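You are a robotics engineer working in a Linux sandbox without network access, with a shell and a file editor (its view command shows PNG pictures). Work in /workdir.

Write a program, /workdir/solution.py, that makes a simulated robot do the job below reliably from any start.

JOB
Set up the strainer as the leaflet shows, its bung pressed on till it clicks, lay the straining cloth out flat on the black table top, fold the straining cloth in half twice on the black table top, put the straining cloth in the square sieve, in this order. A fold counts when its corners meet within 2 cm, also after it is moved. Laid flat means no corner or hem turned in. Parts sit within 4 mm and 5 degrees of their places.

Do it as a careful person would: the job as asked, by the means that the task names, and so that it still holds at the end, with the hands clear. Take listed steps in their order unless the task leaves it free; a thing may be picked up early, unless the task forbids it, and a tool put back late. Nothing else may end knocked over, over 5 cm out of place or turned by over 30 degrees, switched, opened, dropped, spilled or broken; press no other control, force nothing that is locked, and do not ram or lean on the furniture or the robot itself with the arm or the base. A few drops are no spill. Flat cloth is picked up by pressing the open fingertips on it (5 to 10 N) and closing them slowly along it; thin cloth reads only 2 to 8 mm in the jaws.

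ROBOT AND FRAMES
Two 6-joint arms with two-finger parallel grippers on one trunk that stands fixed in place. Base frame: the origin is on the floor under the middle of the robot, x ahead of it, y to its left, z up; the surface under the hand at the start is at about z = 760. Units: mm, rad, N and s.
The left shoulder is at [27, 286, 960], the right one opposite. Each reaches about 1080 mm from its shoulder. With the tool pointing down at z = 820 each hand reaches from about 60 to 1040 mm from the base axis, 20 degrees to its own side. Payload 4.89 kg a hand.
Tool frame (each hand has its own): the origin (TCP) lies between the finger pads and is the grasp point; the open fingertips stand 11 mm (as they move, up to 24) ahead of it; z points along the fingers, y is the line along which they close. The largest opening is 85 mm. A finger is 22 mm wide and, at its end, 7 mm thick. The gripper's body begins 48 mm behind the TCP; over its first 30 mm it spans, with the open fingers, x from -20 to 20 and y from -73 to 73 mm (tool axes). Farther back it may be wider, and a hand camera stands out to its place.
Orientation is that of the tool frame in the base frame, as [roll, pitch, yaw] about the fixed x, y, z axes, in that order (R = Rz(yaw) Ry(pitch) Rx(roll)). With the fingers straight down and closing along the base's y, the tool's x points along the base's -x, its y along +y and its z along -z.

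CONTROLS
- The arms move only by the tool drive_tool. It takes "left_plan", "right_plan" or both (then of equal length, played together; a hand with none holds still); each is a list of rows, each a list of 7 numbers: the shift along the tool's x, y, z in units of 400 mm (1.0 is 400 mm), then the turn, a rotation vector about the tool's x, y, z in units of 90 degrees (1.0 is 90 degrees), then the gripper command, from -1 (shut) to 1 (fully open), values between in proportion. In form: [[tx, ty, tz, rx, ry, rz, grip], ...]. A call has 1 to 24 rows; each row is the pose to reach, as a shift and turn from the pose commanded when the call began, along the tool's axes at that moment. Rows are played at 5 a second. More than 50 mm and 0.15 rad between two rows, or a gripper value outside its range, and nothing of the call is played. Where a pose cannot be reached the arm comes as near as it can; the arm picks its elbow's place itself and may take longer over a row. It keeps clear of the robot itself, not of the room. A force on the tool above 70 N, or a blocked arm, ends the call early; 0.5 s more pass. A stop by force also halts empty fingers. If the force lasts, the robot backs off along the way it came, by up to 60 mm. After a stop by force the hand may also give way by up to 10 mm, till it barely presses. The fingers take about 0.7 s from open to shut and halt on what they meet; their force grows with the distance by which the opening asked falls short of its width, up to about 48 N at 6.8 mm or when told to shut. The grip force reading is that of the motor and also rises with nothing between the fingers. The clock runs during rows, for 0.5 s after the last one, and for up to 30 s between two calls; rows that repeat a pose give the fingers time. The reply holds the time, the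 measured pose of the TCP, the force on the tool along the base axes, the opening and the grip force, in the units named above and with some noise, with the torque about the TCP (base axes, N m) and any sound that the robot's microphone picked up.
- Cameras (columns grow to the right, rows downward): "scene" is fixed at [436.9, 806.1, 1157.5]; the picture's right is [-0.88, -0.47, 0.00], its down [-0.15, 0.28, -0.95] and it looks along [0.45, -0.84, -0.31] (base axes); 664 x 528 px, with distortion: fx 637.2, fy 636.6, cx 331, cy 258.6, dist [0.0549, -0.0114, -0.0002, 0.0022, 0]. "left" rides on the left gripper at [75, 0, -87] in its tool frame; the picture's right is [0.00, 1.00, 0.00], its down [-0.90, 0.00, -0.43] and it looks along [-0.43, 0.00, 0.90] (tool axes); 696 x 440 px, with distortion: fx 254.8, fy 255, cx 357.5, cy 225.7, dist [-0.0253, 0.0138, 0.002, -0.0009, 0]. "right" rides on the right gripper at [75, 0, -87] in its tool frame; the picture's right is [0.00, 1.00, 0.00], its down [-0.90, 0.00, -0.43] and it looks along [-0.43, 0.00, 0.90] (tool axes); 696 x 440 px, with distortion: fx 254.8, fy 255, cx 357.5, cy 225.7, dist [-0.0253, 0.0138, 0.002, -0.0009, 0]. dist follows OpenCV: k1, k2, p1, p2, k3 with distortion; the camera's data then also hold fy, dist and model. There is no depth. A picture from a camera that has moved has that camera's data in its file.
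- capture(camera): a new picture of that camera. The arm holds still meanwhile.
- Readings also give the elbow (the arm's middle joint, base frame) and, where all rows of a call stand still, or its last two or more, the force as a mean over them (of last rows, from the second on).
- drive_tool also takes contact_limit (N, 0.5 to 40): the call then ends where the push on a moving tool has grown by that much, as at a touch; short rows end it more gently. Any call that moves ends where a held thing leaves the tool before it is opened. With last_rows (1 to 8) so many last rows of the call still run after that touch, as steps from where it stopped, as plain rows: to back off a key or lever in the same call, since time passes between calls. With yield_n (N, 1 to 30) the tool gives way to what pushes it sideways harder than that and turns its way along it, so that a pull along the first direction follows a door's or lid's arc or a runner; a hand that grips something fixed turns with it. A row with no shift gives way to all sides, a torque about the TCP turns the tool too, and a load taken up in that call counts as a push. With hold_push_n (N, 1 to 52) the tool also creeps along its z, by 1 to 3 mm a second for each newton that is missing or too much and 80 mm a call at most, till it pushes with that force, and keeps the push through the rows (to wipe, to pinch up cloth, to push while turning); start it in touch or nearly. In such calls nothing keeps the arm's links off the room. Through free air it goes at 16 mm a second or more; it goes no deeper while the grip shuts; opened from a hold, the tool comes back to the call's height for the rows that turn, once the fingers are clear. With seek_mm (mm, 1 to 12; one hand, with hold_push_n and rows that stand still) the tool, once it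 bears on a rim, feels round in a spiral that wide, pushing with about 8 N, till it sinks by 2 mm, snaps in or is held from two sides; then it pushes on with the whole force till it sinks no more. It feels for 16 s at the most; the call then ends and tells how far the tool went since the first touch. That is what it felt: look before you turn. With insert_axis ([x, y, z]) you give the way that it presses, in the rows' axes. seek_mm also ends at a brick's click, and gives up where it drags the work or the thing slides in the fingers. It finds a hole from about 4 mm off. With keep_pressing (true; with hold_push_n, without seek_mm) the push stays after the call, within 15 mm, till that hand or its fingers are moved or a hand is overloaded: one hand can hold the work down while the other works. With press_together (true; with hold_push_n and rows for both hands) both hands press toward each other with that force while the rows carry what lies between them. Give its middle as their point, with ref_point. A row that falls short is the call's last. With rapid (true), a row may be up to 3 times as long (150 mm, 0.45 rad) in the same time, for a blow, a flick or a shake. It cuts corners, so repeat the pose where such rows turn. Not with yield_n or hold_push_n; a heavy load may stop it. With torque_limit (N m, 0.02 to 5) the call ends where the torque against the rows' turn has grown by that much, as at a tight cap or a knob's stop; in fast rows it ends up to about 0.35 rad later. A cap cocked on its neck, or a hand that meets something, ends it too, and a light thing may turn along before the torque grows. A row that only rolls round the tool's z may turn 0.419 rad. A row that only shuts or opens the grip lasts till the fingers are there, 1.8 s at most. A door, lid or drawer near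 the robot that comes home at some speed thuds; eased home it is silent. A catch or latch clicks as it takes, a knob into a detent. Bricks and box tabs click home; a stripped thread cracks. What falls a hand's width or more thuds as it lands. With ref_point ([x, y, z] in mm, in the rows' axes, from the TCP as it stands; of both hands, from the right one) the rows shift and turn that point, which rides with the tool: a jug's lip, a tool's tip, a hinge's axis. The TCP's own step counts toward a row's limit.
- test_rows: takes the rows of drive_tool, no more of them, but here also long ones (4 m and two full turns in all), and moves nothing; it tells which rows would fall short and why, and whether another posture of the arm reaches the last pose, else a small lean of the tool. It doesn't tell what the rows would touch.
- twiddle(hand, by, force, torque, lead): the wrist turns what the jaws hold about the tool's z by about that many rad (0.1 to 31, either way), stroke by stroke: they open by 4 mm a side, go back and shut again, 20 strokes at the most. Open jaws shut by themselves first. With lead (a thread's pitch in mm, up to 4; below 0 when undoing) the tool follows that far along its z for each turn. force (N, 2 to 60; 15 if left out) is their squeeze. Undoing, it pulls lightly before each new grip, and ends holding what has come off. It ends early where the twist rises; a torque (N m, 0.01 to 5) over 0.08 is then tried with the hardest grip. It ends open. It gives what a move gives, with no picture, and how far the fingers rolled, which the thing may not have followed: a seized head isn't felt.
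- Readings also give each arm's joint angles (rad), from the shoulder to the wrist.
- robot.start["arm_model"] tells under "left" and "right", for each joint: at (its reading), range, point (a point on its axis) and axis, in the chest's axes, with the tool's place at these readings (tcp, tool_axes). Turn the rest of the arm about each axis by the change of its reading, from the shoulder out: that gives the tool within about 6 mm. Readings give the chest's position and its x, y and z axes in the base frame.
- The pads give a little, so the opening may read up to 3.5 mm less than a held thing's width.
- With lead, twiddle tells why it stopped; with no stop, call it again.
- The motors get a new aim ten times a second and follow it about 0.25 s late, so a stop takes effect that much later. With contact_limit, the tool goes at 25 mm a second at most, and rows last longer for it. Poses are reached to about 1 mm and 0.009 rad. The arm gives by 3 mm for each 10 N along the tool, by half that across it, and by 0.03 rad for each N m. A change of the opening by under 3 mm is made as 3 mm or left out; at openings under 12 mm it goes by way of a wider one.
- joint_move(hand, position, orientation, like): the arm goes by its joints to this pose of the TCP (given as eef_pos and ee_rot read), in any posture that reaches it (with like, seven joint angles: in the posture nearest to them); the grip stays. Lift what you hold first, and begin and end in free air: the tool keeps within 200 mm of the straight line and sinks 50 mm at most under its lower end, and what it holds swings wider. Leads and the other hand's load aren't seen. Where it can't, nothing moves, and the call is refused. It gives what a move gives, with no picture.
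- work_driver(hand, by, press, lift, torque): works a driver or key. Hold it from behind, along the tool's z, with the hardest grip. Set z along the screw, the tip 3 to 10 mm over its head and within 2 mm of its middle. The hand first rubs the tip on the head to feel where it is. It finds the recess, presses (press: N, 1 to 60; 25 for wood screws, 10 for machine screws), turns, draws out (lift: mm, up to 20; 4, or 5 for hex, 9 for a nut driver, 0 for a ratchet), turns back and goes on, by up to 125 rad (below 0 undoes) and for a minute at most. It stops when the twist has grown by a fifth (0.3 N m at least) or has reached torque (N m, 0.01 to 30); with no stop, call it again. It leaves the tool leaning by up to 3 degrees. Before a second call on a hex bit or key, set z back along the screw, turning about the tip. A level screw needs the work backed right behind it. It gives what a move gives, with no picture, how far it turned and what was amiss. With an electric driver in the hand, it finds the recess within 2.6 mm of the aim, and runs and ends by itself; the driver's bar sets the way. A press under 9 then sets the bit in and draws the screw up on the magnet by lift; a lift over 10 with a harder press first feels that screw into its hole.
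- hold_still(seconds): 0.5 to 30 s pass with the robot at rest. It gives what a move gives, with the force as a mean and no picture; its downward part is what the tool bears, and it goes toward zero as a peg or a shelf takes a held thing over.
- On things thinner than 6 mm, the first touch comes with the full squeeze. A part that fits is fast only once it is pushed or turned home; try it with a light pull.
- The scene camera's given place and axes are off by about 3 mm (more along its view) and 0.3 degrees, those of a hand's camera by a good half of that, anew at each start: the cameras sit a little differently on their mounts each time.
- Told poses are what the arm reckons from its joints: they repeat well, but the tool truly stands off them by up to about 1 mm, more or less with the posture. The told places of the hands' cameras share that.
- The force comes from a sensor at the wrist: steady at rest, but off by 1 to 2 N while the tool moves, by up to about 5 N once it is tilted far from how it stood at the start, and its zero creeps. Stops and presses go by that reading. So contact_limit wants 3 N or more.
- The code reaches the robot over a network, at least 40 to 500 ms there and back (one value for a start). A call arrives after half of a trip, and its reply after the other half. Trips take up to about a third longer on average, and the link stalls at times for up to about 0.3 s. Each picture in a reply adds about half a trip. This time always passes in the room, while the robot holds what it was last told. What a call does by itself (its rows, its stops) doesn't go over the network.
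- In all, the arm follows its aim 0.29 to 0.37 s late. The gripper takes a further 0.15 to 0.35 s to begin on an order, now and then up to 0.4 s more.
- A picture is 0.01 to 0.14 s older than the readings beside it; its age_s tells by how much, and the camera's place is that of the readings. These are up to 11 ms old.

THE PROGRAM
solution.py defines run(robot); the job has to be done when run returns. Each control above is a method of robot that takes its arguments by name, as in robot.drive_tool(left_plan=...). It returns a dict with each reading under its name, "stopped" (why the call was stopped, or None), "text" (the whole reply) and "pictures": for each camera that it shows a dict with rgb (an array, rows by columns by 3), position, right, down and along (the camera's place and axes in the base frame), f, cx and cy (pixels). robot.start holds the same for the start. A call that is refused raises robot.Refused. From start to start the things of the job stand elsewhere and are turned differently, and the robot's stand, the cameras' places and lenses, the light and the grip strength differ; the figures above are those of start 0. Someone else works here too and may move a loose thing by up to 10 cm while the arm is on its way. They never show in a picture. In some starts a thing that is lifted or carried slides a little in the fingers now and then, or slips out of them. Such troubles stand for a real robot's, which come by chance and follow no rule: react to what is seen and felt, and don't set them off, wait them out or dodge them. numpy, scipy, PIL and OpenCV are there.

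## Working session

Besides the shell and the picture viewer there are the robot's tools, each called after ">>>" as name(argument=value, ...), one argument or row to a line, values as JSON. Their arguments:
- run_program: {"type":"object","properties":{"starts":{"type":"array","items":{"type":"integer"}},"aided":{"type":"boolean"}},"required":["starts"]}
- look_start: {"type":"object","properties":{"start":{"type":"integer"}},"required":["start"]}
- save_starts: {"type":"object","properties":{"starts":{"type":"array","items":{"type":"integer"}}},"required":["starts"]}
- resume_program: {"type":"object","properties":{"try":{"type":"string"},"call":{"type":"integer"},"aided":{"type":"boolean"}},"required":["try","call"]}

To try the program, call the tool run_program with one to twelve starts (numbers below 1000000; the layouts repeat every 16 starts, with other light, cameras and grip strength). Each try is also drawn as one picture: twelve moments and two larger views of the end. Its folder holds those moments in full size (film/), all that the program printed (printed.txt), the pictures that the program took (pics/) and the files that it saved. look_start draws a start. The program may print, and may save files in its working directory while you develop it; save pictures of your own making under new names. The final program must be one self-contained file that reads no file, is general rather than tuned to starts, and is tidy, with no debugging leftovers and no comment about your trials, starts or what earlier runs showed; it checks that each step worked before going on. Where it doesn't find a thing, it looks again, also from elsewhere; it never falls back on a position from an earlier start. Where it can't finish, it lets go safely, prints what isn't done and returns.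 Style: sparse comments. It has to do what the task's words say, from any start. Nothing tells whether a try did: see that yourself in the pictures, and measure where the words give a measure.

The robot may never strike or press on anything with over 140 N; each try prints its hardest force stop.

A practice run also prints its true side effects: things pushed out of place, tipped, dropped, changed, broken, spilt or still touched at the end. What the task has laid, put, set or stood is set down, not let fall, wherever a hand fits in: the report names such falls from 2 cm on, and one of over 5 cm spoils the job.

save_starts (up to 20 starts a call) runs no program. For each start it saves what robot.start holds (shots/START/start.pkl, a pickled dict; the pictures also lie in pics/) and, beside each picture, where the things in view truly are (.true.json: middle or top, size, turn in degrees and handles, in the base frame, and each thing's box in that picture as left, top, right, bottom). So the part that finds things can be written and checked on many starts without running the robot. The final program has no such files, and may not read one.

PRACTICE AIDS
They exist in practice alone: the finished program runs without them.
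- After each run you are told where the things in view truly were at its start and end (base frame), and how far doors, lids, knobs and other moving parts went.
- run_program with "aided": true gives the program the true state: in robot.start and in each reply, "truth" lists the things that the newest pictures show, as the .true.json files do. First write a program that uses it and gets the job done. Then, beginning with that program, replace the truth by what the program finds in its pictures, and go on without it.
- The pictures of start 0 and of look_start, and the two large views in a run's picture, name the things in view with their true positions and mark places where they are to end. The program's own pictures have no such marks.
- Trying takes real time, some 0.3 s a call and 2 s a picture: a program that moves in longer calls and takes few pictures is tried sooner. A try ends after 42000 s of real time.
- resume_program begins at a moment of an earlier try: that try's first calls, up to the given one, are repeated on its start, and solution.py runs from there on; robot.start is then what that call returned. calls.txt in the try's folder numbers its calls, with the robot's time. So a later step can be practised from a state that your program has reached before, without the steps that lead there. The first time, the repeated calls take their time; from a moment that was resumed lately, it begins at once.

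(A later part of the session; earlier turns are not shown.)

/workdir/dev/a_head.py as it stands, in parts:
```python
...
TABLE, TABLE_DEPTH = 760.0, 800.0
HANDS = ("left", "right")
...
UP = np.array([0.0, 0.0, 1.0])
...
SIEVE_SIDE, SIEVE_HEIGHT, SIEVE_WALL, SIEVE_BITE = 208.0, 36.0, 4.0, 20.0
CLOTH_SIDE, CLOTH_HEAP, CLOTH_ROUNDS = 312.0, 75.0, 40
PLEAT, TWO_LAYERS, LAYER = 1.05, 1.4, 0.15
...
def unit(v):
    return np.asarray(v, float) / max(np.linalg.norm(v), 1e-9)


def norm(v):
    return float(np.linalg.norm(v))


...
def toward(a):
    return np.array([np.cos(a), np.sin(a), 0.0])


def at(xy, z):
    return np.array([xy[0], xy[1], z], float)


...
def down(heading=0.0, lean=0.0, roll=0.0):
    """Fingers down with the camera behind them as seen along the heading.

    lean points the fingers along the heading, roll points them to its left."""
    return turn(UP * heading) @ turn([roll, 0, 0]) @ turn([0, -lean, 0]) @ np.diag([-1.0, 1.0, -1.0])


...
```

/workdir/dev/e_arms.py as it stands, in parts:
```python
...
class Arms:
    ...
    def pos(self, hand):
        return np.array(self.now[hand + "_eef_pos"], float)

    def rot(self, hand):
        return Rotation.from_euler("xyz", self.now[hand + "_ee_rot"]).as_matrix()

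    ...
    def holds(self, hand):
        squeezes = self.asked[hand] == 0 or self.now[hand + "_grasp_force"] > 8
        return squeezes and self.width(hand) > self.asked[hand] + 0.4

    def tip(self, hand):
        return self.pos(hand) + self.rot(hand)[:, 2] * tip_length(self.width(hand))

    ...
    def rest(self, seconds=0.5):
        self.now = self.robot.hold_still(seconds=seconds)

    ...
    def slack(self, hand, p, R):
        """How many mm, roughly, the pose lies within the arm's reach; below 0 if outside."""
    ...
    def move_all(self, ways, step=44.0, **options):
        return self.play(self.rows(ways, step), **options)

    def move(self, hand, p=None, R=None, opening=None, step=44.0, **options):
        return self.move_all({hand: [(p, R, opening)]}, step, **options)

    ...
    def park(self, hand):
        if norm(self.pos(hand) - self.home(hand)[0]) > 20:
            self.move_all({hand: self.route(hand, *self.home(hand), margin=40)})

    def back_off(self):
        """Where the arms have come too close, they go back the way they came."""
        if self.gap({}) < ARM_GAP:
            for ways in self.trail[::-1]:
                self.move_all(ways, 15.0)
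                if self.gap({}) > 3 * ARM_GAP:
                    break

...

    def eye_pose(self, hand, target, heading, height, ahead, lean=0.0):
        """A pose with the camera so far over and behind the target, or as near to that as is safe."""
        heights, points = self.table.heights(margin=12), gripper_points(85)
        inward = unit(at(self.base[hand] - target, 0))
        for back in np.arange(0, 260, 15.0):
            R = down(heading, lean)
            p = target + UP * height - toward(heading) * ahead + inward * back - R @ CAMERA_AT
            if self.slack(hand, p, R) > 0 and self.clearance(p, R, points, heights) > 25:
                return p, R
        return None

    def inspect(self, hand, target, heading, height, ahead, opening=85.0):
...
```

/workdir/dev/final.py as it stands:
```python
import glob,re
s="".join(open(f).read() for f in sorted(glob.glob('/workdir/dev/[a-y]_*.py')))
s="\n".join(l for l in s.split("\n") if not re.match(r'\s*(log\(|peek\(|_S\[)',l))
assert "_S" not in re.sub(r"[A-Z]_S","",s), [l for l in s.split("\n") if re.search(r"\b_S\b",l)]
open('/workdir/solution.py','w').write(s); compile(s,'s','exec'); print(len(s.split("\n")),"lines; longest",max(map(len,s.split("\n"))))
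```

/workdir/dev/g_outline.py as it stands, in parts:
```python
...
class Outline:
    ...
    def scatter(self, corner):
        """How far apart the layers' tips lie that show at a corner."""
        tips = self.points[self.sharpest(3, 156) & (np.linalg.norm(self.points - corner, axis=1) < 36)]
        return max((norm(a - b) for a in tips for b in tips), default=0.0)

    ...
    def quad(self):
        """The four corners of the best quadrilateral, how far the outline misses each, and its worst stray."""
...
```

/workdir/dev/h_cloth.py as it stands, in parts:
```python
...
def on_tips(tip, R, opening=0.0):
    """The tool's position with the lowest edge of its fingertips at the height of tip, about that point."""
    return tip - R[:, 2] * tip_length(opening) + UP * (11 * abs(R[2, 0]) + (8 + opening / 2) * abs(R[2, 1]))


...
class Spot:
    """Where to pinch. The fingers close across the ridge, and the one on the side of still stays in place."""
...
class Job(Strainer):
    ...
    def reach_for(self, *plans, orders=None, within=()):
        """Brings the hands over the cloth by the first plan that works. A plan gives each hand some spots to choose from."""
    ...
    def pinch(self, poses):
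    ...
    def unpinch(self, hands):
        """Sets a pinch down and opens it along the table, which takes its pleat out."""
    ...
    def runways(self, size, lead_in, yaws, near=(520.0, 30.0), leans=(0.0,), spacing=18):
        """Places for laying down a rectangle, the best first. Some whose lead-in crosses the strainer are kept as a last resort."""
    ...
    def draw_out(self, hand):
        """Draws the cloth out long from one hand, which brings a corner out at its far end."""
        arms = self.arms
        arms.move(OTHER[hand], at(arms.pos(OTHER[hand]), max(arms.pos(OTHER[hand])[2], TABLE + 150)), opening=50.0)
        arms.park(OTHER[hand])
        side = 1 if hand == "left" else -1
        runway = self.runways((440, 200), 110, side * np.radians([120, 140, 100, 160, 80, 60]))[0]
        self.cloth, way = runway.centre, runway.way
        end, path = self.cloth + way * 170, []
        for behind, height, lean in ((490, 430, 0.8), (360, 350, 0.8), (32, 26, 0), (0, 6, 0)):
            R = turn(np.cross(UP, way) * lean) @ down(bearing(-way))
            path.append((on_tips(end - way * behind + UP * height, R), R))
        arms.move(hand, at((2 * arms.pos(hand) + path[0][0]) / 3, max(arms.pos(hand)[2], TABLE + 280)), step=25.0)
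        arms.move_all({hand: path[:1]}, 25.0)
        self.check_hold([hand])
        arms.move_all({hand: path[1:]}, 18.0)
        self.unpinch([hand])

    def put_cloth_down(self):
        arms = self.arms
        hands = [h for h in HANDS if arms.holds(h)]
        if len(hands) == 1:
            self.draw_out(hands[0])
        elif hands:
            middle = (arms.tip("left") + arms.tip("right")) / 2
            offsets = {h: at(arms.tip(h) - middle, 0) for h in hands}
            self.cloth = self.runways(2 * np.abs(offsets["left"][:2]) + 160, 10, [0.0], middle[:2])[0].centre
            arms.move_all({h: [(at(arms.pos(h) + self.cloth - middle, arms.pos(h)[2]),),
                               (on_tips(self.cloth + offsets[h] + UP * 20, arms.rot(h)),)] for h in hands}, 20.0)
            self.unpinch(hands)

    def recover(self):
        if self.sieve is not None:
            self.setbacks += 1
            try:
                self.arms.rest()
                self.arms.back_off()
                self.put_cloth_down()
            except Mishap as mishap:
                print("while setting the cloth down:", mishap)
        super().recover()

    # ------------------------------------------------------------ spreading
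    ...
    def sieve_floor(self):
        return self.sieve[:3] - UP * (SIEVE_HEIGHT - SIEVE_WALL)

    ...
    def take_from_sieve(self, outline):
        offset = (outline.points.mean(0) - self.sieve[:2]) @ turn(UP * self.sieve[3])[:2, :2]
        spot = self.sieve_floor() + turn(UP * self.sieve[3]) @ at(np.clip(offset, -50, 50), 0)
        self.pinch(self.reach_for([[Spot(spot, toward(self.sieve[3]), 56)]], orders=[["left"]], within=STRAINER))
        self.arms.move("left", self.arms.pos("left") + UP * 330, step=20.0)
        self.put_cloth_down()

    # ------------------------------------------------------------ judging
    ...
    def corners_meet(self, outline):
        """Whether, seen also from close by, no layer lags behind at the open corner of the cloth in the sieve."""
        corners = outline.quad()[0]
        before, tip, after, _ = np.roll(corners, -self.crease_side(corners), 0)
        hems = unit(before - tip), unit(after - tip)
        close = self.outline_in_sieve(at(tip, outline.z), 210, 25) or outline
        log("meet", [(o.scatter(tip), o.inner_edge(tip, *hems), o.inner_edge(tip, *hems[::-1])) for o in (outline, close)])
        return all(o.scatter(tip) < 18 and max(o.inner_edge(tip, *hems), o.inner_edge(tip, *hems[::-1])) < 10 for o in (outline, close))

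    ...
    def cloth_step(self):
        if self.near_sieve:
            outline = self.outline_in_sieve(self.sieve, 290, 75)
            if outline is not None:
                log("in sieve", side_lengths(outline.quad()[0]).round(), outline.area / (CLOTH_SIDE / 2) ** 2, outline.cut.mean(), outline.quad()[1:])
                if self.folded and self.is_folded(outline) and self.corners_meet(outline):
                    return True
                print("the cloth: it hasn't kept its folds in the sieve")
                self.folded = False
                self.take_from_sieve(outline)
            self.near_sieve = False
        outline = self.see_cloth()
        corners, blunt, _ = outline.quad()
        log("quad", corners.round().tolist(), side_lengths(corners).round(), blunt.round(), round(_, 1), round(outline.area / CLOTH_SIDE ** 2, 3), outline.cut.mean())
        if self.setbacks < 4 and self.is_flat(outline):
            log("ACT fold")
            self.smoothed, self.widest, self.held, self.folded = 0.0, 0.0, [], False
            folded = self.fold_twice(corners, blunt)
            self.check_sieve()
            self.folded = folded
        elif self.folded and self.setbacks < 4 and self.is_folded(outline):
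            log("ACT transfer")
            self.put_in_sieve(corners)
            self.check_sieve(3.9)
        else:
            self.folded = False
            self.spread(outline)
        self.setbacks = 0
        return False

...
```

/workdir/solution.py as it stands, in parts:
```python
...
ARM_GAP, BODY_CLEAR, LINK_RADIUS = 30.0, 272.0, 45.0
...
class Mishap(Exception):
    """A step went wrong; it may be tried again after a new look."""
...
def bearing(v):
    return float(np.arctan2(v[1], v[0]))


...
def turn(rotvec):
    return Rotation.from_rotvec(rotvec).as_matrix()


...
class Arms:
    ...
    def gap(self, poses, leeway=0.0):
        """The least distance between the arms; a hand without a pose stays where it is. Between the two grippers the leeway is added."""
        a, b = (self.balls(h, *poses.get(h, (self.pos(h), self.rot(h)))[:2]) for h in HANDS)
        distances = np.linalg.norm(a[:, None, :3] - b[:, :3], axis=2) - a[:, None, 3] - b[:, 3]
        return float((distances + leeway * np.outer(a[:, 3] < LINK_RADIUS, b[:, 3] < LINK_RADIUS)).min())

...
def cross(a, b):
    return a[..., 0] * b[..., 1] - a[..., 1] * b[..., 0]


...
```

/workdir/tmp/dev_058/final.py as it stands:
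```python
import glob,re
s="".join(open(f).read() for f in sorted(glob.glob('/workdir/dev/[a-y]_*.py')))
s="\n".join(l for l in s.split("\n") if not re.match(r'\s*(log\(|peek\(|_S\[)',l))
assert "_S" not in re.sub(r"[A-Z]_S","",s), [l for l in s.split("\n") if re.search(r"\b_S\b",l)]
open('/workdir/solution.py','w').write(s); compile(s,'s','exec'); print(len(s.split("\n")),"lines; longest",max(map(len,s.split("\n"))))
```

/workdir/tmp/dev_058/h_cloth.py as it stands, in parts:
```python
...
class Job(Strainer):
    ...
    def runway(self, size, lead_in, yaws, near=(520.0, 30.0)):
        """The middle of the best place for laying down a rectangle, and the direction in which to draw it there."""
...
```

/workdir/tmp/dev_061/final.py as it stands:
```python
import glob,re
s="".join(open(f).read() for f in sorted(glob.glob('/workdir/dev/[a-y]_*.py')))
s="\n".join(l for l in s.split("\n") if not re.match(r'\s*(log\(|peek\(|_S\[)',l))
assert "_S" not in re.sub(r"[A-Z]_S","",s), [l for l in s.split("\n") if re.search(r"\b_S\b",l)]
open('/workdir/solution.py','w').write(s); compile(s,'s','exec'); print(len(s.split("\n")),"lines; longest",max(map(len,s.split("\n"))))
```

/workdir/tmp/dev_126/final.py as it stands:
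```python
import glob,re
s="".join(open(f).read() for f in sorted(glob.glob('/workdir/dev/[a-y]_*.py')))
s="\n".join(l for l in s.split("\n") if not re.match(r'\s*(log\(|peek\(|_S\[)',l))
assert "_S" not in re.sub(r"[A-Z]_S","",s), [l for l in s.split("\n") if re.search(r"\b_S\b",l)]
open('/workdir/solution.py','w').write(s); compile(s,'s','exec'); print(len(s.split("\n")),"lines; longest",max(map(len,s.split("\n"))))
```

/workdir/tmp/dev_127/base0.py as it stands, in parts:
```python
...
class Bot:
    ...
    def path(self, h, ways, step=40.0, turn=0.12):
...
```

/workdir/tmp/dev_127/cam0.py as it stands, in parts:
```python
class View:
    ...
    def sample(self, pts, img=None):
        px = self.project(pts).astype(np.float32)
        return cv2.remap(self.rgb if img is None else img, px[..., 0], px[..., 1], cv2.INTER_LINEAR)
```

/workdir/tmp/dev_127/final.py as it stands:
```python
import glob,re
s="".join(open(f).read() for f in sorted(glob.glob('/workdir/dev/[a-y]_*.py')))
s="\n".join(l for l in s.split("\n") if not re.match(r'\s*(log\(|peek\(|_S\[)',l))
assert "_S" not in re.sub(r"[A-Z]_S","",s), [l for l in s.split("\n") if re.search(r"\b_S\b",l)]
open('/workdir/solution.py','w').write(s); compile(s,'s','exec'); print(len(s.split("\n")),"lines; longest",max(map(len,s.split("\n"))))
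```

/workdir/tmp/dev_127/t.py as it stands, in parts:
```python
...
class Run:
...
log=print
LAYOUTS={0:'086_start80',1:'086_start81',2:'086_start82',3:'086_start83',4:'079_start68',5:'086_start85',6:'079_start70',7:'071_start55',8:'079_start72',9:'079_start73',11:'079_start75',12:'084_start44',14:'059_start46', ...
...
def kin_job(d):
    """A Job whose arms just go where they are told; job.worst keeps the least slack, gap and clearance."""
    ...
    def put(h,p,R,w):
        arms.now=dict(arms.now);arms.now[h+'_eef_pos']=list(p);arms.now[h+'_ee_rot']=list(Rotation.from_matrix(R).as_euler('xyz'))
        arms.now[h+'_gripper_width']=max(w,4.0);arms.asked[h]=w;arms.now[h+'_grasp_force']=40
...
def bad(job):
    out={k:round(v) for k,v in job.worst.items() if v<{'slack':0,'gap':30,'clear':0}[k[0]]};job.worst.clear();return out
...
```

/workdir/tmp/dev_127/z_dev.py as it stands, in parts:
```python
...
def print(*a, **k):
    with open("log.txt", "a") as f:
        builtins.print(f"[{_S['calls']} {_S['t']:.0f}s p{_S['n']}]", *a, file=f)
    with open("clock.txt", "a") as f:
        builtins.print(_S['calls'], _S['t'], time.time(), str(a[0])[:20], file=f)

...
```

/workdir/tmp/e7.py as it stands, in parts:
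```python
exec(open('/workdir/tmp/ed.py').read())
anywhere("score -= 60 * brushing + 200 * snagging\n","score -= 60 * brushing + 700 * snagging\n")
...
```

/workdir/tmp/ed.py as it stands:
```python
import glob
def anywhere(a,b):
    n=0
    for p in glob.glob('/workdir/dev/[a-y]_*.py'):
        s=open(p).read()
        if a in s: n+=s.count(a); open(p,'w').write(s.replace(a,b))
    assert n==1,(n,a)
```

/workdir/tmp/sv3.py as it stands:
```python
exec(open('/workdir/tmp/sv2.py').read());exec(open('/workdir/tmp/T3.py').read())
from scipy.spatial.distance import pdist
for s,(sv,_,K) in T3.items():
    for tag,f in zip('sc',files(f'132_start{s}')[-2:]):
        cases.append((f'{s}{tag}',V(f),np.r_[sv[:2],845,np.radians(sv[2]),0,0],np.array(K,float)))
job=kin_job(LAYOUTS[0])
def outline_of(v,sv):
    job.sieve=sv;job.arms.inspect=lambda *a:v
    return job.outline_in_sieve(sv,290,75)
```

```bash
cd /workdir && python3 - <<'E'
exec(open('/workdir/tmp/ed.py').read())
anywhere('''    def eye_pose(self, hand,''','''    def drawn_in(self, hand, p, R):
        """The pose, or a nearer one if the arm would be at full stretch there."""
        inward = unit(at(self.base[hand] - p, 0))
        return max((p + inward * back for back in range(0, 150, 15)), key=lambda q: min(self.slack(hand, q, R), 20)), R

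    def eye_pose(self, hand,''')
anywhere('''            path.append((on_tips(end - way * behind + UP * height, R), R))
        arms.move(hand, at((2 * arms.pos(hand) + path[0][0]) / 3, max(arms.pos(hand)[2], TABLE + 280)), step=25.0)
''','''            path.append(arms.drawn_in(hand, on_tips(end - way * behind + UP * height, R), R))
        lifted = at((2 * arms.pos(hand) + path[0][0]) / 3, max(arms.pos(hand)[2], TABLE + 280))
        arms.move(hand, *arms.drawn_in(hand, lifted, arms.rot(hand)), step=25.0)
''')
anywhere('''        self.arms.move("left", self.arms.pos("left") + UP * 330, step=20.0)
        self.put_cloth_down()
''','''        self.arms.move("left", *self.arms.drawn_in("left", self.arms.pos("left") + UP * 330, self.arms.rot("left")), step=20.0)
        self.put_cloth_down()
''')
anywhere('''    def put_cloth_down(self):
        arms = self.arms
        hands = [h for h in HANDS if arms.holds(h)]
        if len(hands) == 1:
            self.draw_out(hands[0])
        elif hands:
            middle = (arms.tip("left") + arms.tip("right")) / 2
            offsets = {h: at(arms.tip(h) - middle, 0) for h in hands}
            self.cloth = self.runways(2 * np.abs(offsets["left"][:2]) + 160, 10, [0.0], middle[:2])[0].centre
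            arms.move_all({h: [(at(arms.pos(h) + self.cloth - middle, arms.pos(h)[2]),),
                               (on_tips(self.cloth + offsets[h] + UP * 20, arms.rot(h)),)] for h in hands}, 20.0)
            self.unpinch(hands)

    def recover(self):
        if self.sieve is not None:
            self.setbacks += 1
            try:
                self.arms.rest()
                self.arms.back_off()
                self.put_cloth_down()
            except Mishap as mishap:
                print("while setting the cloth down:", mishap)
        super().recover()
''','''    def put_cloth_down(self, drawn_out=True):
        arms = self.arms
        hands = [h for h in HANDS if arms.holds(h)]
        if len(hands) == 2:
            middle = (arms.tip("left") + arms.tip("right")) / 2
            offsets = {h: at(arms.tip(h) - middle, 0) for h in hands}
            self.cloth = self.runways(2 * np.abs(offsets["left"][:2]) + 160, 10, [0.0], middle[:2])[0].centre
            arms.move_all({h: [(at(arms.pos(h) + self.cloth - middle, arms.pos(h)[2]),),
                               (on_tips(self.cloth + offsets[h] + UP * 20, arms.rot(h)),)] for h in hands}, 20.0)
            self.unpinch(hands)
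        elif hands and drawn_out:
            self.draw_out(*hands)
        elif hands:
            self.cloth = self.runways((200, 200), 10, [0.0])[0].centre
            p = on_tips(self.cloth + UP * 20, down())
            arms.move_all({h: [(at(p, arms.pos(h)[2]), down()), (p,)] for h in hands}, 20.0)
            self.unpinch(hands)

    def recover(self):
        if self.sieve is not None:
            self.setbacks += 1
            for drawn_out in (True, False):
                try:
                    self.arms.rest()
                    self.arms.back_off()
                    self.put_cloth_down(drawn_out)
                    break
                except Mishap as mishap:
                    print("while setting the cloth down:", mishap)
        super().recover()
''')
anywhere('o.scatter(tip) < 18 and','o.scatter(tip) < 15 and')
anywhere('''self.corners_meet(outline):
                    return True
''','''self.corners_meet(outline):
                    self.arms.park("left")
                    return True
''')
anywhere('CLOTH_ROUNDS = 312.0, 75.0, 40','CLOTH_ROUNDS = 312.0, 75.0, 56')
E
cat > tmp/k14.py <<'E'
import t
t.log=lambda *a:None
rng=np.random.default_rng(1)
for L in range(int(os.environ['P']),16,2):
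    out=[]
    for off in (-40,10,40):
        job=kin_job(LAYOUTS[L]);arms=job.arms
        o=type('O',(),dict(points=job.sieve[None,:2]+off));put=job.put_cloth_down
        job.put_cloth_down=lambda:None
        job.take_from_sieve(o);a={k[0]:v for k,v in bad(job).items() if k[0]!='clear'}
        put(off!=-40);out.append((a,bad(job)))
    for hand in HANDS:
        for _ in range(3):
            job=kin_job(LAYOUTS[L]);arms=job.arms;q=np.array([rng.uniform(450,800),rng.uniform(-120,160),TABLE])
            try: job.pinch(job.reach_for([[Spot(q,toward(rng.uniform(0,6)),40)]],orders=[[hand]]))
            except Mishap: continue
            bad(job);job.draw_out(hand);b=bad(job)
            if b: out.append((hand,q[:2].round(),b))
    job=kin_job(LAYOUTS[L]);job.arms.look=lambda h:None;job.arms.inspect('left',job.sieve_floor()+[60,60,6],0,210,25);job.arms.park('left')
    print(L,[o for o in out if o!=({},{})],bad(job))
E
for P in 0 1; do (P=$P OMP_NUM_THREADS=1 dev/py < tmp/k14.py > tmp/k6_$P.txt 2>&1) & done; wait; cat tmp/k6_?.txt | sort -n | cut -c1-420
cat > tmp/k15.py <<'E'
exec(open('/workdir/tmp/sv3.py').read())
rows=[]
for name,v,sv,K in cases:
    o=outline_of(v,sv);c,b,st=o.quad();i=int(np.argmin(np.linalg.norm(c-np.median(K,0)[:2],axis=1)));tip=c[i]
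    a,h=at(unit(c[i-1]-tip),0),at(unit(c[(i+1)%4]-tip),0);g=pdist(K).max()
    light=np.log(v.grey.astype(np.float32)+10);best=(0,0);f=np.linspace(.25,.75,15)[:,None,None];depth=np.arange(8,45,.5)
    for ang in np.radians(np.arange(20,71,5)):
        level=v.sample(light,at(tip,o.z)+depth[:,None]*(f*a/np.cos(ang)+(1-f)*h/np.sin(ang)))
        fine,coarse=(ndimage.gaussian_filter1d(level,s,axis=1,order=1) for s in (2,6))
        e=np.abs(np.median(fine-coarse,axis=0))*(depth>12)*2000;best=max(best,(e.max(),depth[e.argmax()]))
    rows.append((round(g),name,round(best[0]),float(best[1])))
print(*[f"{r[1]}:g{r[0]}:{r[2]}@{r[3]:.0f}" for r in sorted(rows)]);
E
dev/py < tmp/k15.py
```

```text
0 [] {}
1 [] {}
2 [] {}
3 [] {}
4 [] {}
5 [] {}
6 [('right', array([702., 114.]), {('gap', 'draw_out'): -31}), ('right', array([525.,  59.]), {('gap', 'draw_out'): -31}), ('right', array([787., -78.]), {('gap', 'draw_out'): -31})] {}
7 [] {}
8 [] {}
9 [('right', array([536.,  95.]), {('gap', 'draw_out'): 28}), ('right', array([ 741., -102.]), {('gap', 'draw_out'): 28}), ('right', array([508., -15.]), {('gap', 'draw_out'): 28})] {}
10 [] {}
11 [('right', array([704.,  63.]), {('gap', 'draw_out'): 0}), ('right', array([754.,  57.]), {('gap', 'draw_out'): 0}), ('right', array([570.,  32.]), {('gap', 'draw_out'): 0})] {}
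12 [] {}
13 [] {}
14 [] {}
15 [('right', array([716.,  47.]), {('gap', 'draw_out'): -50}), ('right', array([691.,  20.]), {('gap', 'draw_out'): -50}), ('right', array([621., -60.]), {('gap', 'draw_out'): -50})] {}
1028c:g4:7@35 1028s:g4:6@36 1035c:g4:7@14 1035s:g4:6@43 1046c:g5:5@21 1046s:g5:5@42 1044c:g6:8@24 1044s:g6:7@38 1013:g7:4@12 1016:g7:7@14 1041c:g7:4@43 1041s:g7:2@24 1034c:g9:7@34 1034s:g9:8@24 1039c:g9:5@32 1039s:g9:5@22 1040c:g9:6@24 1040s:g9:6@18 143s:g9:7@18 1037c:g10:17@15 1037s:g10:13@15 118c:g10:14@12 118s:g10:11@12 1008:g11:8@18 1020c:g11:9@12 1020s:g11:9@12 1038c:g11:11@14 1038s:g11:11@13 1021c:g12:22@12 1021s:g12:7@13 1022c:g12:7@18 1022s:g12:4@14 1025c:g12:6@19 1025s:g12:5@14 1026c:g12:9@15 1026s:g12:7@41 1045c:g12:12@16 1045s:g12:11@16 48c:g12:6@16 48s:g12:3@22 1015:g13:6@25 1027c:g13:10@12 1027s:g13:6@12 141s:g13:6@19 1043c:g14:9@35 1043s:g14:8@18 39c:g14:29@12 39s:g14:27@12 1033c:g15:8@22 1033s:g15:8@24 1048c:g15:13@13 1048s:g15:7@16 1042c:g17:31@15 1042s:g17:18@14 135s:g18:31@14 1017:g19:28@13 1019:g19:8@13 132s:g19:26@13 117c:g20:7@12 117s:g20:7@12 1014:g21:6@16 1009:g22:6@19 1030c:g22:4@26 1030s:g22:2@12 1047c:g24:36@13 1047s:g24:35@14 1011:g26:9@32 128s:g26:7@13 48c:g35:22@24 48s:g35:18@14 115c:g42:10@24 115s:g42:8@25 40c:g62:9@31 40s:g62:9@25 116c:g65:8@12 116s:g65:7@16 139s:g71:16@12 129s:g83:9@22
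```

```bash
cd /workdir && python3 - <<'E'
exec(open('/workdir/tmp/ed.py').read())
anywhere('''        runway = self.runways((440, 200), 110, side * np.radians([120, 140, 100, 160, 80, 60]))[0]
        self.cloth, way = runway.centre, runway.way
        end, path = self.cloth + way * 170, []
        for behind, height, lean in ((490, 430, 0.8), (360, 350, 0.8), (32, 26, 0), (0, 6, 0)):
            R = turn(np.cross(UP, way) * lean) @ down(bearing(-way))
            path.append(arms.drawn_in(hand, on_tips(end - way * behind + UP * height, R), R))
''','''        for runway in self.runways((440, 200), 110, side * np.radians([120, 140, 100, 160, 80, 60])):
            self.cloth, way, path = runway.centre, runway.way, []
            for along, height, lean in ((-320, 430, 0.8), (-190, 350, 0.8), (138, 26, 0), (170, 6, 0)):
                R = turn(np.cross(UP, way) * lean) @ down(bearing(-way))
                path.append(arms.drawn_in(hand, on_tips(self.cloth + way * along + UP * height, R), R))
            if all(arms.gap({hand: pose}) > 2 * ARM_GAP for pose in path):
                break
        else:
            raise Mishap("no room to draw the cloth out")
''')
E
sed -i 's/bad(job);job.draw_out(hand);b=bad(job)/bad(job);job.draw_out(hand);b=bad(job);out+=[job.cloth[:2].round().tolist()]*(_==0)/' tmp/k14.py
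for P in 0 1; do (P=$P OMP_NUM_THREADS=1 dev/py < tmp/k14.py > tmp/k6_$P.txt 2>&1) & done; wait; cat tmp/k6_?.txt | sort -n | cut -c1-420; python3 dev/final.py; python3 -c "import solution"; diff tmp/solution_132.py solution.py
```

```text
0 [[594.0, 31.0], [534.0, 31.0]] {}
1 [[537.0, 130.0], [540.0, 88.0]] {}
2 [[537.0, -74.0], [474.0, 7.0]] {}
3 [[594.0, 31.0], [534.0, 31.0]] {}
4 [[483.0, 79.0], [477.0, 4.0]] {}
5 [[594.0, 31.0], [534.0, -8.0]] {}
6 [[528.0, 166.0], [504.0, 43.0]] {}
7 [[492.0, 67.0], [489.0, 16.0]] {}
8 [[483.0, 139.0], [492.0, 43.0]] {}
9 [[519.0, 70.0], [492.0, 31.0]] {}
10 [[462.0, 25.0], [483.0, 43.0]] {}
11 [[477.0, 121.0], [489.0, 46.0]] {}
12 [[549.0, 178.0], [588.0, 73.0]] {}
13 [[510.0, 109.0], [540.0, 16.0]] {}
14 [[594.0, -41.0], [534.0, -56.0]] {}
15 [[477.0, 139.0], [423.0, 25.0]] {}
2741 lines; longest 140
26c26
< CLOTH_SIDE, CLOTH_HEAP, CLOTH_ROUNDS = 312.0, 75.0, 40
---
> CLOTH_SIDE, CLOTH_HEAP, CLOTH_ROUNDS = 312.0, 75.0, 56
953a954,958
>     def drawn_in(self, hand, p, R):
>         """The pose, or a nearer one if the arm would be at full stretch there."""
>         inward = unit(at(self.base[hand] - p, 0))
>         return max((p + inward * back for back in range(0, 150, 15)), key=lambda q: min(self.slack(hand, q, R), 20)), R
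> 
2156,2162c2161,2171
<         runway = self.runways((440, 200), 110, side * np.radians([120, 140, 100, 160, 80, 60]))[0]
<         self.cloth, way = runway.centre, runway.way
<         end, path = self.cloth + way * 170, []
<         for behind, height, lean in ((490, 430, 0.8), (360, 350, 0.8), (32, 26, 0), (0, 6, 0)):
<             R = turn(np.cross(UP, way) * lean) @ down(bearing(-way))
<             path.append((on_tips(end - way * behind + UP * height, R), R))
<         arms.move(hand, at((2 * arms.pos(hand) + path[0][0]) / 3, max(arms.pos(hand)[2], TABLE + 280)), step=25.0)
---
>         for runway in self.runways((440, 200), 110, side * np.radians([120, 140, 100, 160, 80, 60])):
>             self.cloth, way, path = runway.centre, runway.way, []
>             for along, height, lean in ((-320, 430, 0.8), (-190, 350, 0.8), (138, 26, 0), (170, 6, 0)):
>                 R = turn(np.cross(UP, way) * lean) @ down(bearing(-way))
>                 path.append(arms.drawn_in(hand, on_tips(self.cloth + way * along + UP * height, R), R))
>             if all(arms.gap({hand: pose}) > 2 * ARM_GAP for pose in path):
>                 break
>         else:
>             raise Mishap("no room to draw the cloth out")
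>         lifted = at((2 * arms.pos(hand) + path[0][0]) / 3, max(arms.pos(hand)[2], TABLE + 280))
>         arms.move(hand, *arms.drawn_in(hand, lifted, arms.rot(hand)), step=25.0)
2168c2177
<     def put_cloth_down(self):
---
>     def put_cloth_down(self, drawn_out=True):
2171,2173c2180
<         if len(hands) == 1:
<             self.draw_out(hands[0])
<         elif hands:
---
>         if len(hands) == 2:
2179a2187,2193
>         elif hands and drawn_out:
>             self.draw_out(*hands)
>         elif hands:
>             self.cloth = self.runways((200, 200), 10, [0.0])[0].centre
>             p = on_tips(self.cloth + UP * 20, down())
>             arms.move_all({h: [(at(p, arms.pos(h)[2]), down()), (p,)] for h in hands}, 20.0)
>             self.unpinch(hands)
2184,2189c2198,2205
<             try:
<                 self.arms.rest()
<                 self.arms.back_off()
<                 self.put_cloth_down()
<             except Mishap as mishap:
<                 print("while setting the cloth down:", mishap)
---
>             for drawn_out in (True, False):
>                 try:
>                     self.arms.rest()
>                     self.arms.back_off()
>                     self.put_cloth_down(drawn_out)
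>                     break
>                 except Mishap as mishap:
>                     print("while setting the cloth down:", mishap)
2641c2657
<         self.arms.move("left", self.arms.pos("left") + UP * 330, step=20.0)
---
>         self.arms.move("left", *self.arms.drawn_in("left", self.arms.pos("left") + UP * 330, self.arms.rot("left")), step=20.0)
2672c2688
<         return all(o.scatter(tip) < 18 and max(o.inner_edge(tip, *hems), o.inner_edge(tip, *hems[::-1])) < 10 for o in (outline, close))
---
>         return all(o.scatter(tip) < 15 and max(o.inner_edge(tip, *hems), o.inner_edge(tip, *hems[::-1])) < 10 for o in (outline, close))
2682a2699
>                     self.arms.park("left")
```

```bash
cd /workdir && cp solution.py tmp/solution_133.py
```

```text
(no output)
```

>>> run_program(
  starts=[1049,1050,1051,1052,1053,1054,1055,1056,1057,1058],
  aided=false,
)

```text
start 1049: the program ran to its end; ended at 835 s after 372 calls; force stops 0; side effects: none; picture: runs/133_start1049/film.png
truly, at the start (base frame, mm): straining pan middle [709.0, 381.0, 790.0], turned 85.0 degrees; support bar middle [436.0, -344.0, 781.0], turned -92.0 degrees; support bar middle [481.0, -345.0, 781.0], turned -92.0 degrees; support bar middle [527.0, -347.0, 781.0], turned -92.0 degrees; square sieve middle [721.0, -437.0, 786.0], turned -57.0 degrees; drain bung middle [530.0, 333.0, 772.0], turned -34.0 degrees; straining cloth middle [670.0, -17.0, 781.0], its own corners [[660.0, -47.0, 767.0], [764.0, -8.0, 774.0], [735.0, 29.0, 761.0], [525.0, -21.0, 761.0]], 28% lying open; black table top top [625.0, 50.0, 760.0], turned 0.0 degrees; square sieve top [721.0, -437.0, 772.0], turned -57.0 degrees; sieve board middle [603.0, -349.0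, 768.0], turned -92.0 degrees; aluminium guide bar middle [650.0, 580.0, 769.0], turned -2.0 degrees; strainer leaflet middle [916.0, -45.0, 893.0], turned -89.0 degrees
truly, at the end (base frame, mm): straining pan middle [712.0, 380.0, 790.0], turned 85.0 degrees; support bar middle [782.0, 376.0, 803.0], turned -94.0 degrees; support bar middle [711.0, 382.0, 803.0], turned -95.0 degrees; support bar middle [643.0, 386.0, 803.0], turned -95.0 degrees; square sieve middle [714.0, 378.0, 827.0], turned -95.0 degrees; straining cloth middle [724.0, 368.0, 816.0], its own corners [[657.0, 442.0, 815.0], [658.0, 442.0, 814.0], [651.0, 449.0, 822.0], [648.0, 448.0, 817.0]], 26% lying open; black table top top [625.0, 50.0, 760.0], turned 0.0 degrees; square sieve top [714.0, 378.0, 813.0], turned 85.0 degrees; sieve board middle [603.0, -349.0, 768.0], turned -92.0 degrees; aluminium guide bar middle [650.0, 580.0, 769.0], turned -2.0 degrees
the bars: stopped in row 2 (right hand): the held thing left the tool; the commanded pose is now the measured one
The job is done.

start 1050: the program ran to its end; ended at 664 s after 309 calls; force stops 0; side effects: none; picture: runs/133_start1050/film.png
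truly, at the start (base frame, mm): straining pan middle [518.0, 347.0, 790.0], turned 6.0 degrees; support bar middle [401.0, -375.0, 781.0], turned -80.0 degrees; support bar middle [446.0, -367.0, 781.0], turned -80.0 degrees; support bar middle [491.0, -358.0, 781.0], turned -80.0 degrees; square sieve middle [719.0, -381.0, 786.0], turned -30.0 degrees; drain bung middle [409.0, 85.0, 772.0], turned 19.0 degrees; straining cloth middle [664.0, 48.0, 779.0], its own corners [[634.0, 30.0, 761.0], [719.0, 2.0, 761.0], [773.0, 80.0, 761.0], [589.0, 144.0, 761.0]], 27% lying open; black table top top [625.0, 100.0, 760.0], turned 0.0 degrees; square sieve top [719.0, -381.0, 772.0], turned -30.0 degrees; sieve board middle [566.0, -345.0, 768.0], turned -80.0 degrees
truly, at the end (base frame, mm): straining pan middle [518.0, 348.0, 790.0], turned 6.0 degrees; support bar middle [525.0, 278.0, 803.0], turned -174.0 degrees; support bar middle [518.0, 347.0, 803.0], turned -174.0 degrees; support bar middle [510.0, 417.0, 803.0], turned -175.0 degrees; square sieve middle [518.0, 348.0, 827.0], turned 6.0 degrees; straining cloth middle [519.0, 355.0, 816.0], its own corners [[452.0, 272.0, 818.0], [455.0, 270.0, 816.0], [455.0, 274.0, 814.0], [457.0, 273.0, 814.0]], 26% lying open; black table top top [625.0, 100.0, 760.0], turned 0.0 degrees; square sieve top [518.0, 348.0, 813.0], turned 6.0 degrees; sieve board middle [566.0, -344.0, 768.0], turned -80.0 degrees; aluminium guide bar middle [650.0, 630.0, 769.0], turned -2.0 degrees
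the cloth: the fingers didn't get hold of the cloth
The job is done.

start 1051: the program ran to its end; ended at 739 s after 323 calls; force stops 0; side effects: none; picture: runs/133_start1051/film.png
truly, at the start (base frame, mm): straining pan middle [615.0, 437.0, 790.0], turned -71.0 degrees; support bar middle [498.0, -294.0, 781.0], turned -80.0 degrees; support bar middle [544.0, -286.0, 781.0], turned -80.0 degrees; support bar middle [589.0, -279.0, 781.0], turned -80.0 degrees; square sieve middle [813.0, -315.0, 786.0], turned -119.0 degrees; drain bung middle [418.0, 229.0, 772.0], turned -152.0 degrees; straining cloth middle [683.0, 138.0, 777.0], its own corners [[667.0, 110.0, 761.0], [775.0, 92.0, 787.0], [819.0, 157.0, 761.0], [609.0, 251.0, 761.0]], 36% lying open; black table top top [625.0, 150.0, 760.0], turned 0.0 degrees; square sieve top [813.0, -315.0, 772.0], turned -119.0 degrees; sieve board middle [664.0, -266.0, 768.0], turned -80.0 degrees; aluminium guide bar middle [650.0, 680.0, 769.0], turned -2.0 degrees
truly, at the end (base frame, mm): straining pan middle [616.0, 437.0, 790.0], turned -71.0 degrees; support bar middle [550.0, 413.0, 803.0], turned -71.0 degrees; support bar middle [616.0, 436.0, 803.0], turned -71.0 degrees; support bar middle [682.0, 460.0, 803.0], turned -71.0 degrees; square sieve middle [617.0, 436.0, 827.0], turned -161.0 degrees; straining cloth middle [623.0, 434.0, 816.0], its own corners [[528.0, 483.0, 814.0], [528.0, 478.0, 818.0], [527.0, 475.0, 815.0], [528.0, 474.0, 814.0]], 26% lying open; black table top top [625.0, 150.0, 760.0], turned 0.0 degrees; square sieve top [617.0, 436.0, 813.0], turned -71.0 degrees; sieve board middle [664.0, -266.0, 768.0], turned -80.0 degrees; aluminium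 guide bar middle [650.0, 680.0, 769.0], turned -2.0 degrees
The job is done.

start 1052: the program ran to its end; ended at 729 s after 308 calls; force stops 0; side effects: none; picture: runs/133_start1052/film.png
truly, at the start (base frame, mm): straining pan middle [727.0, 451.0, 790.0], turned 103.0 degrees; support bar middle [528.0, -228.0, 781.0], turned -103.0 degrees; support bar middle [572.0, -239.0, 781.0], turned -103.0 degrees; support bar middle [617.0, -250.0, 781.0], turned -103.0 degrees; square sieve middle [807.0, -313.0, 786.0], turned 33.0 degrees; drain bung middle [527.0, 192.0, 772.0], turned -175.0 degrees; straining cloth middle [718.0, 46.0, 780.0], its own corners [[692.0, 30.0, 761.0], [756.0, -39.0, 761.0], [773.0, 38.0, 816.0], [611.0, 144.0, 761.0]], 23% lying open; black table top top [725.0, 100.0, 760.0], turned 0.0 degrees; sieve board middle [691.0, -268.0, 768.0], turned -103.0 degrees; aluminium guide bar middle [750.0, 630.0, 769.0], turned -2.0 degrees
truly, at the end (base frame, mm): straining pan middle [727.0, 451.0, 790.0], turned 103.0 degrees; support bar middle [660.0, 435.0, 803.0], turned -77.0 degrees; support bar middle [728.0, 452.0, 803.0], turned -77.0 degrees; support bar middle [796.0, 466.0, 803.0], turned -77.0 degrees; square sieve middle [729.0, 452.0, 827.0], turned 12.0 degrees; straining cloth middle [732.0, 452.0, 816.0], its own corners [[647.0, 509.0, 817.0], [642.0, 507.0, 817.0], [653.0, 514.0, 814.0], [646.0, 513.0, 815.0]], 26% lying open; black table top top [725.0, 100.0, 760.0], turned 0.0 degrees; square sieve top [729.0, 452.0, 813.0], turned 102.0 degrees; sieve board middle [691.0, -268.0, 768.0], turned -103.0 degrees; aluminium guide bar middle [750.0, 630.0, 769.0], turned -2.0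 degrees
The job is done.

start 1053: the program ran to its end; ended at 728 s after 343 calls; force stops 0; side effects: none; picture: runs/133_start1053/film.png
truly, at the start (base frame, mm): straining pan middle [719.0, 371.0, 790.0], turned -17.0 degrees; support bar middle [494.0, -309.0, 781.0], turned -85.0 degrees; support bar middle [540.0, -305.0, 781.0], turned -85.0 degrees; support bar middle [585.0, -301.0, 781.0], turned -85.0 degrees; square sieve middle [774.0, -347.0, 786.0], turned -131.0 degrees; drain bung middle [423.0, 261.0, 772.0], turned -119.0 degrees; straining cloth middle [659.0, 8.0, 782.0], its own corners [[626.0, -18.0, 761.0], [708.0, -55.0, 761.0], [724.0, 2.0, 818.0], [543.0, 118.0, 761.0]], 26% lying open; black table top top [675.0, 100.0, 760.0], turned 0.0 degrees; square sieve top [774.0, -347.0, 772.0], turned -131.0 degrees; sieve board middle [661.0, -294.0, 768.0], turned -85.0 degrees
truly, at the end (base frame, mm): straining pan middle [719.0, 371.0, 790.0], turned -17.0 degrees; support bar middle [699.0, 305.0, 803.0], turned 163.0 degrees; support bar middle [718.0, 370.0, 803.0], turned -17.0 degrees; support bar middle [739.0, 438.0, 803.0], turned -17.0 degrees; square sieve middle [717.0, 370.0, 827.0], turned 163.0 degrees; straining cloth middle [712.0, 361.0, 816.0], its own corners [[662.0, 454.0, 818.0], [657.0, 450.0, 814.0], [658.0, 447.0, 814.0], [654.0, 444.0, 814.0]], 26% lying open; black table top top [675.0, 100.0, 760.0], turned 0.0 degrees; square sieve top [717.0, 370.0, 813.0], turned -17.0 degrees; sieve board middle [661.0, -294.0, 768.0], turned -85.0 degrees; aluminium guide bar middle [700.0, 630.0, 769.0], turned -2.0 degrees
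The job is done.

start 1054: the program ran to its end; ended at 3177 s after 1377 calls; force stops 0; side effects: none; picture: runs/133_start1054/film.png
truly, at the start (base frame, mm): straining pan middle [761.0, 275.0, 790.0], turned -25.0 degrees; support bar middle [647.0, -467.0, 781.0], turned -83.0 degrees; support bar middle [692.0, -462.0, 781.0], turned -83.0 degrees; support bar middle [738.0, -457.0, 781.0], turned -83.0 degrees; square sieve middle [923.0, -453.0, 786.0], turned -20.0 degrees; drain bung middle [536.0, 3.0, 772.0], turned 159.0 degrees; straining cloth middle [807.0, -68.0, 777.0], its own corners [[798.0, -100.0, 761.0], [885.0, -118.0, 761.0], [905.0, -25.0, 761.0], [662.0, -38.0, 761.0]], 32% lying open; black table top top [775.0, -50.0, 760.0], turned 0.0 degrees; square sieve top [923.0, -453.0, 772.0], turned -20.0 degrees; sieve board middle [813.0, -448.0, 768.0], turned -83.0 degrees
truly, at the end (base frame, mm): straining pan middle [761.0, 275.0, 790.0], turned -25.0 degrees; support bar middle [731.0, 211.0, 803.0], turned 155.0 degrees; support bar middle [762.0, 275.0, 803.0], turned -25.0 degrees; support bar middle [792.0, 338.0, 803.0], turned -26.0 degrees; square sieve middle [762.0, 276.0, 827.0], turned -26.0 degrees; straining cloth middle [779.0, 278.0, 817.0], its own corners [[684.0, 237.0, 817.0], [690.0, 227.0, 818.0], [683.0, 240.0, 814.0], [693.0, 235.0, 814.0]], 25% lying open; black table top top [775.0, -50.0, 760.0], turned 0.0 degrees; square sieve top [762.0, 276.0, 813.0], turned -26.0 degrees; aluminium guide bar middle [800.0, 480.0, 769.0], turned -2.0 degrees; strainer leaflet middle [1065.0, 7.0, 893.0], turned -90.0 degrees
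the bung: the fingers didn't get hold of it
the cloth: the fingers didn't get hold of the cloth
the cloth: the fingers didn't get hold of the cloth
the cloth: the fingers didn't get hold of the cloth
the cloth: it hasn't kept its folds in the sieve
the cloth: the second fold couldn't be begun
the cloth: the second fold couldn't be begun
the cloth: the second fold couldn't be begun
the cloth: the fingers didn't get hold of the cloth
the cloth: the fingers didn't get hold of the cloth
Stopped: no success with the cloth. Not done: spread the cloth, fold it twice and put it in the sieve.

start 1055: the program ran to its end; ended at 1271 s after 479 calls; force stops 0; side effects: none; picture: runs/133_start1055/film.png
truly, at the start (base frame, mm): straining pan middle [678.0, 359.0, 790.0], turned 85.0 degrees; support bar middle [358.0, -166.0, 781.0], turned -95.0 degrees; support bar middle [404.0, -170.0, 781.0], turned -95.0 degrees; support bar middle [450.0, -175.0, 781.0], turned -95.0 degrees; square sieve middle [673.0, -222.0, 786.0], turned -9.0 degrees; drain bung middle [418.0, 138.0, 772.0], turned 112.0 degrees; straining cloth middle [678.0, 65.0, 781.0], its own corners [[641.0, 51.0, 761.0], [699.0, -25.0, 760.0], [730.0, 62.0, 802.0], [581.0, 173.0, 761.0]], 21% lying open; black table top top [625.0, 100.0, 760.0], turned 0.0 degrees; square sieve top [673.0, -222.0, 772.0], turned -9.0 degrees; sieve board middle [525.0, -182.0, 768.0], turned -95.0 degrees; strainer leaflet middle [920.0, 94.0, 893.0], turned -92.0 degrees
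truly, at the end (base frame, mm): straining pan middle [678.0, 358.0, 790.0], turned 85.0 degrees; support bar middle [748.0, 352.0, 803.0], turned -95.0 degrees; support bar middle [678.0, 359.0, 803.0], turned -95.0 degrees; support bar middle [609.0, 364.0, 803.0], turned -95.0 degrees; square sieve middle [678.0, 358.0, 827.0], turned -5.0 degrees; straining cloth middle [684.0, 354.0, 816.0], its own corners [[612.0, 433.0, 814.0], [618.0, 419.0, 819.0], [612.0, 428.0, 815.0], [610.0, 427.0, 814.0]], 26% lying open; black table top top [625.0, 100.0, 760.0], turned 0.0 degrees; square sieve top [678.0, 358.0, 813.0], turned 85.0 degrees; aluminium guide bar middle [650.0, 630.0, 769.0], turned -2.0 degrees; sieve board middle [526.0, -182.0, 768.0], turned -95.0 degrees
the cloth: the left hand can't get there
the cloth: the left hand can't get there
the cloth: the fingers didn't get hold of the cloth
the cloth: the fingers didn't get hold of the cloth
The job is done.

start 1056: the program ran to its end; ended at 1277 s after 501 calls; force stops 0; side effects: none; picture: runs/133_start1056/film.png
truly, at the start (base frame, mm): straining pan middle [820.0, 320.0, 790.0], turned 2.0 degrees; support bar middle [642.0, -408.0, 781.0], turned -94.0 degrees; support bar middle [688.0, -412.0, 781.0], turned -94.0 degrees; support bar middle [734.0, -415.0, 781.0], turned -94.0 degrees; square sieve middle [981.0, -441.0, 786.0], turned -36.0 degrees; drain bung middle [611.0, 17.0, 772.0], turned -37.0 degrees; straining cloth middle [704.0, -49.0, 781.0], its own corners [[677.0, -96.0, 761.0], [776.0, -86.0, 761.0], [753.0, -32.0, 826.0], [560.0, -20.0, 761.0]], 21% lying open; black table top top [775.0, 0.0, 760.0], turned 0.0 degrees; square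 sieve top [981.0, -441.0, 772.0], turned -36.0 degrees; sieve board middle [809.0, -421.0, 768.0], turned -94.0 degrees
truly, at the end (base frame, mm): straining pan middle [821.0, 321.0, 790.0], turned 2.0 degrees; support bar middle [823.0, 250.0, 803.0], turned -178.0 degrees; support bar middle [821.0, 320.0, 803.0], turned -178.0 degrees; support bar middle [818.0, 391.0, 803.0], turned -178.0 degrees; square sieve middle [820.0, 321.0, 827.0], turned 91.0 degrees; straining cloth middle [825.0, 327.0, 816.0], its own corners [[755.0, 249.0, 821.0], [760.0, 248.0, 819.0], [754.0, 251.0, 819.0], [753.0, 251.0, 819.0]], 26% lying open; black table top top [775.0, 0.0, 760.0], turned 0.0 degrees; square sieve top [820.0, 321.0, 813.0], turned 1.0 degrees
The job is done.

start 1057: the program ran to its end; ended at 687 s after 320 calls; force stops 0; side effects: none; picture: runs/133_start1057/film.png
truly, at the start (base frame, mm): straining pan middle [667.0, 469.0, 790.0], turned -141.0 degrees; support bar middle [472.0, -221.0, 781.0], turned -104.0 degrees; support bar middle [516.0, -232.0, 781.0], turned -104.0 degrees; support bar middle [561.0, -243.0, 781.0], turned -104.0 degrees; square sieve middle [766.0, -334.0, 786.0], turned -81.0 degrees; drain bung middle [481.0, 263.0, 772.0], turned 53.0 degrees; straining cloth middle [673.0, 99.0, 778.0], its own corners [[666.0, 79.0, 761.0], [748.0, 36.0, 774.0], [768.0, 136.0, 761.0], [573.0, 140.0, 761.0]], 28% lying open; black table top top [675.0, 150.0, 760.0], turned 0.0 degrees; square sieve top [766.0, -334.0, 772.0], turned -81.0 degrees; sieve board middle [635.0, -261.0, 768.0], turned -104.0 degrees; aluminium guide bar middle [700.0, 680.0, 769.0], turned -2.0 degrees; strainer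 leaflet middle [974.0, 144.0, 893.0], turned -88.0 degrees
truly, at the end (base frame, mm): straining pan middle [667.0, 469.0, 790.0], turned -141.0 degrees; support bar middle [711.0, 414.0, 803.0], turned -141.0 degrees; support bar middle [667.0, 468.0, 803.0], turned -141.0 degrees; support bar middle [623.0, 523.0, 803.0], turned -141.0 degrees; square sieve middle [667.0, 469.0, 827.0], turned -51.0 degrees; straining cloth middle [670.0, 468.0, 816.0], its own corners [[568.0, 476.0, 821.0], [561.0, 485.0, 818.0], [566.0, 487.0, 816.0], [573.0, 482.0, 820.0]], 27% lying open; black table top top [675.0, 150.0, 760.0], turned 0.0 degrees; square sieve top [667.0, 469.0, 813.0], turned -141.0 degrees; sieve board middle [635.0, -261.0, 768.0], turned -104.0 degrees; aluminium guide bar middle [700.0, 680.0, 769.0], turned -2.0 degrees
The job is done.

start 1058: the program ran to its end; ended at 800 s after 375 calls; force stops 0; side effects: none; picture: runs/133_start1058/film.png
truly, at the start (base frame, mm): straining pan middle [644.0, 215.0, 790.0], turned -148.0 degrees; support bar middle [463.0, -385.0, 781.0], turned -103.0 degrees; support bar middle [507.0, -395.0, 781.0], turned -103.0 degrees; support bar middle [552.0, -406.0, 781.0], turned -103.0 degrees; square sieve middle [790.0, -474.0, 786.0], turned -160.0 degrees; drain bung middle [479.0, -12.0, 772.0], turned 13.0 degrees; straining cloth middle [682.0, -127.0, 779.0], its own corners [[639.0, -157.0, 761.0], [704.0, -183.0, 761.0], [796.0, -110.0, 761.0], [562.0, -32.0, 761.0]], 35% lying open; black table top top [675.0, -50.0, 760.0], turned 0.0 degrees; square sieve top [790.0, -474.0, 772.0], turned -160.0 degrees; sieve board middle [626.0, -423.0, 768.0], turned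 -103.0 degrees
truly, at the end (base frame, mm): straining pan middle [644.0, 215.0, 790.0], turned -148.0 degrees; support bar middle [681.0, 156.0, 803.0], turned -148.0 degrees; support bar middle [643.0, 215.0, 803.0], turned -148.0 degrees; support bar middle [608.0, 274.0, 803.0], turned -148.0 degrees; square sieve middle [645.0, 214.0, 827.0], turned -148.0 degrees; straining cloth middle [645.0, 207.0, 816.0], its own corners [[664.0, 310.0, 819.0], [663.0, 310.0, 816.0], [669.0, 306.0, 813.0], [664.0, 306.0, 819.0]], 26% lying open; black table top top [675.0, -50.0, 760.0], turned 0.0 degrees; square sieve top [645.0, 214.0, 813.0], turned -148.0 degrees; sieve board middle [626.0, -423.0, 768.0], turned -103.0 degrees; aluminium guide bar middle [700.0, 480.0, 769.0], turned -2.0 degrees
the bars: stopped in row 7 (right hand): the held thing left the tool; the commanded pose is now the measured one
the bars: stopped in row 13 (right hand): the held thing left the tool; the commanded pose is now the measured one
the bars: stopped in row 10 (left hand): the held thing left the tool; the commanded pose is now the measured one
the bars: stopped in row 5 (left hand): the held thing left the tool; the commanded pose is now the measured one
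the cloth: the fingers didn't get hold of the cloth
The job is done.
```

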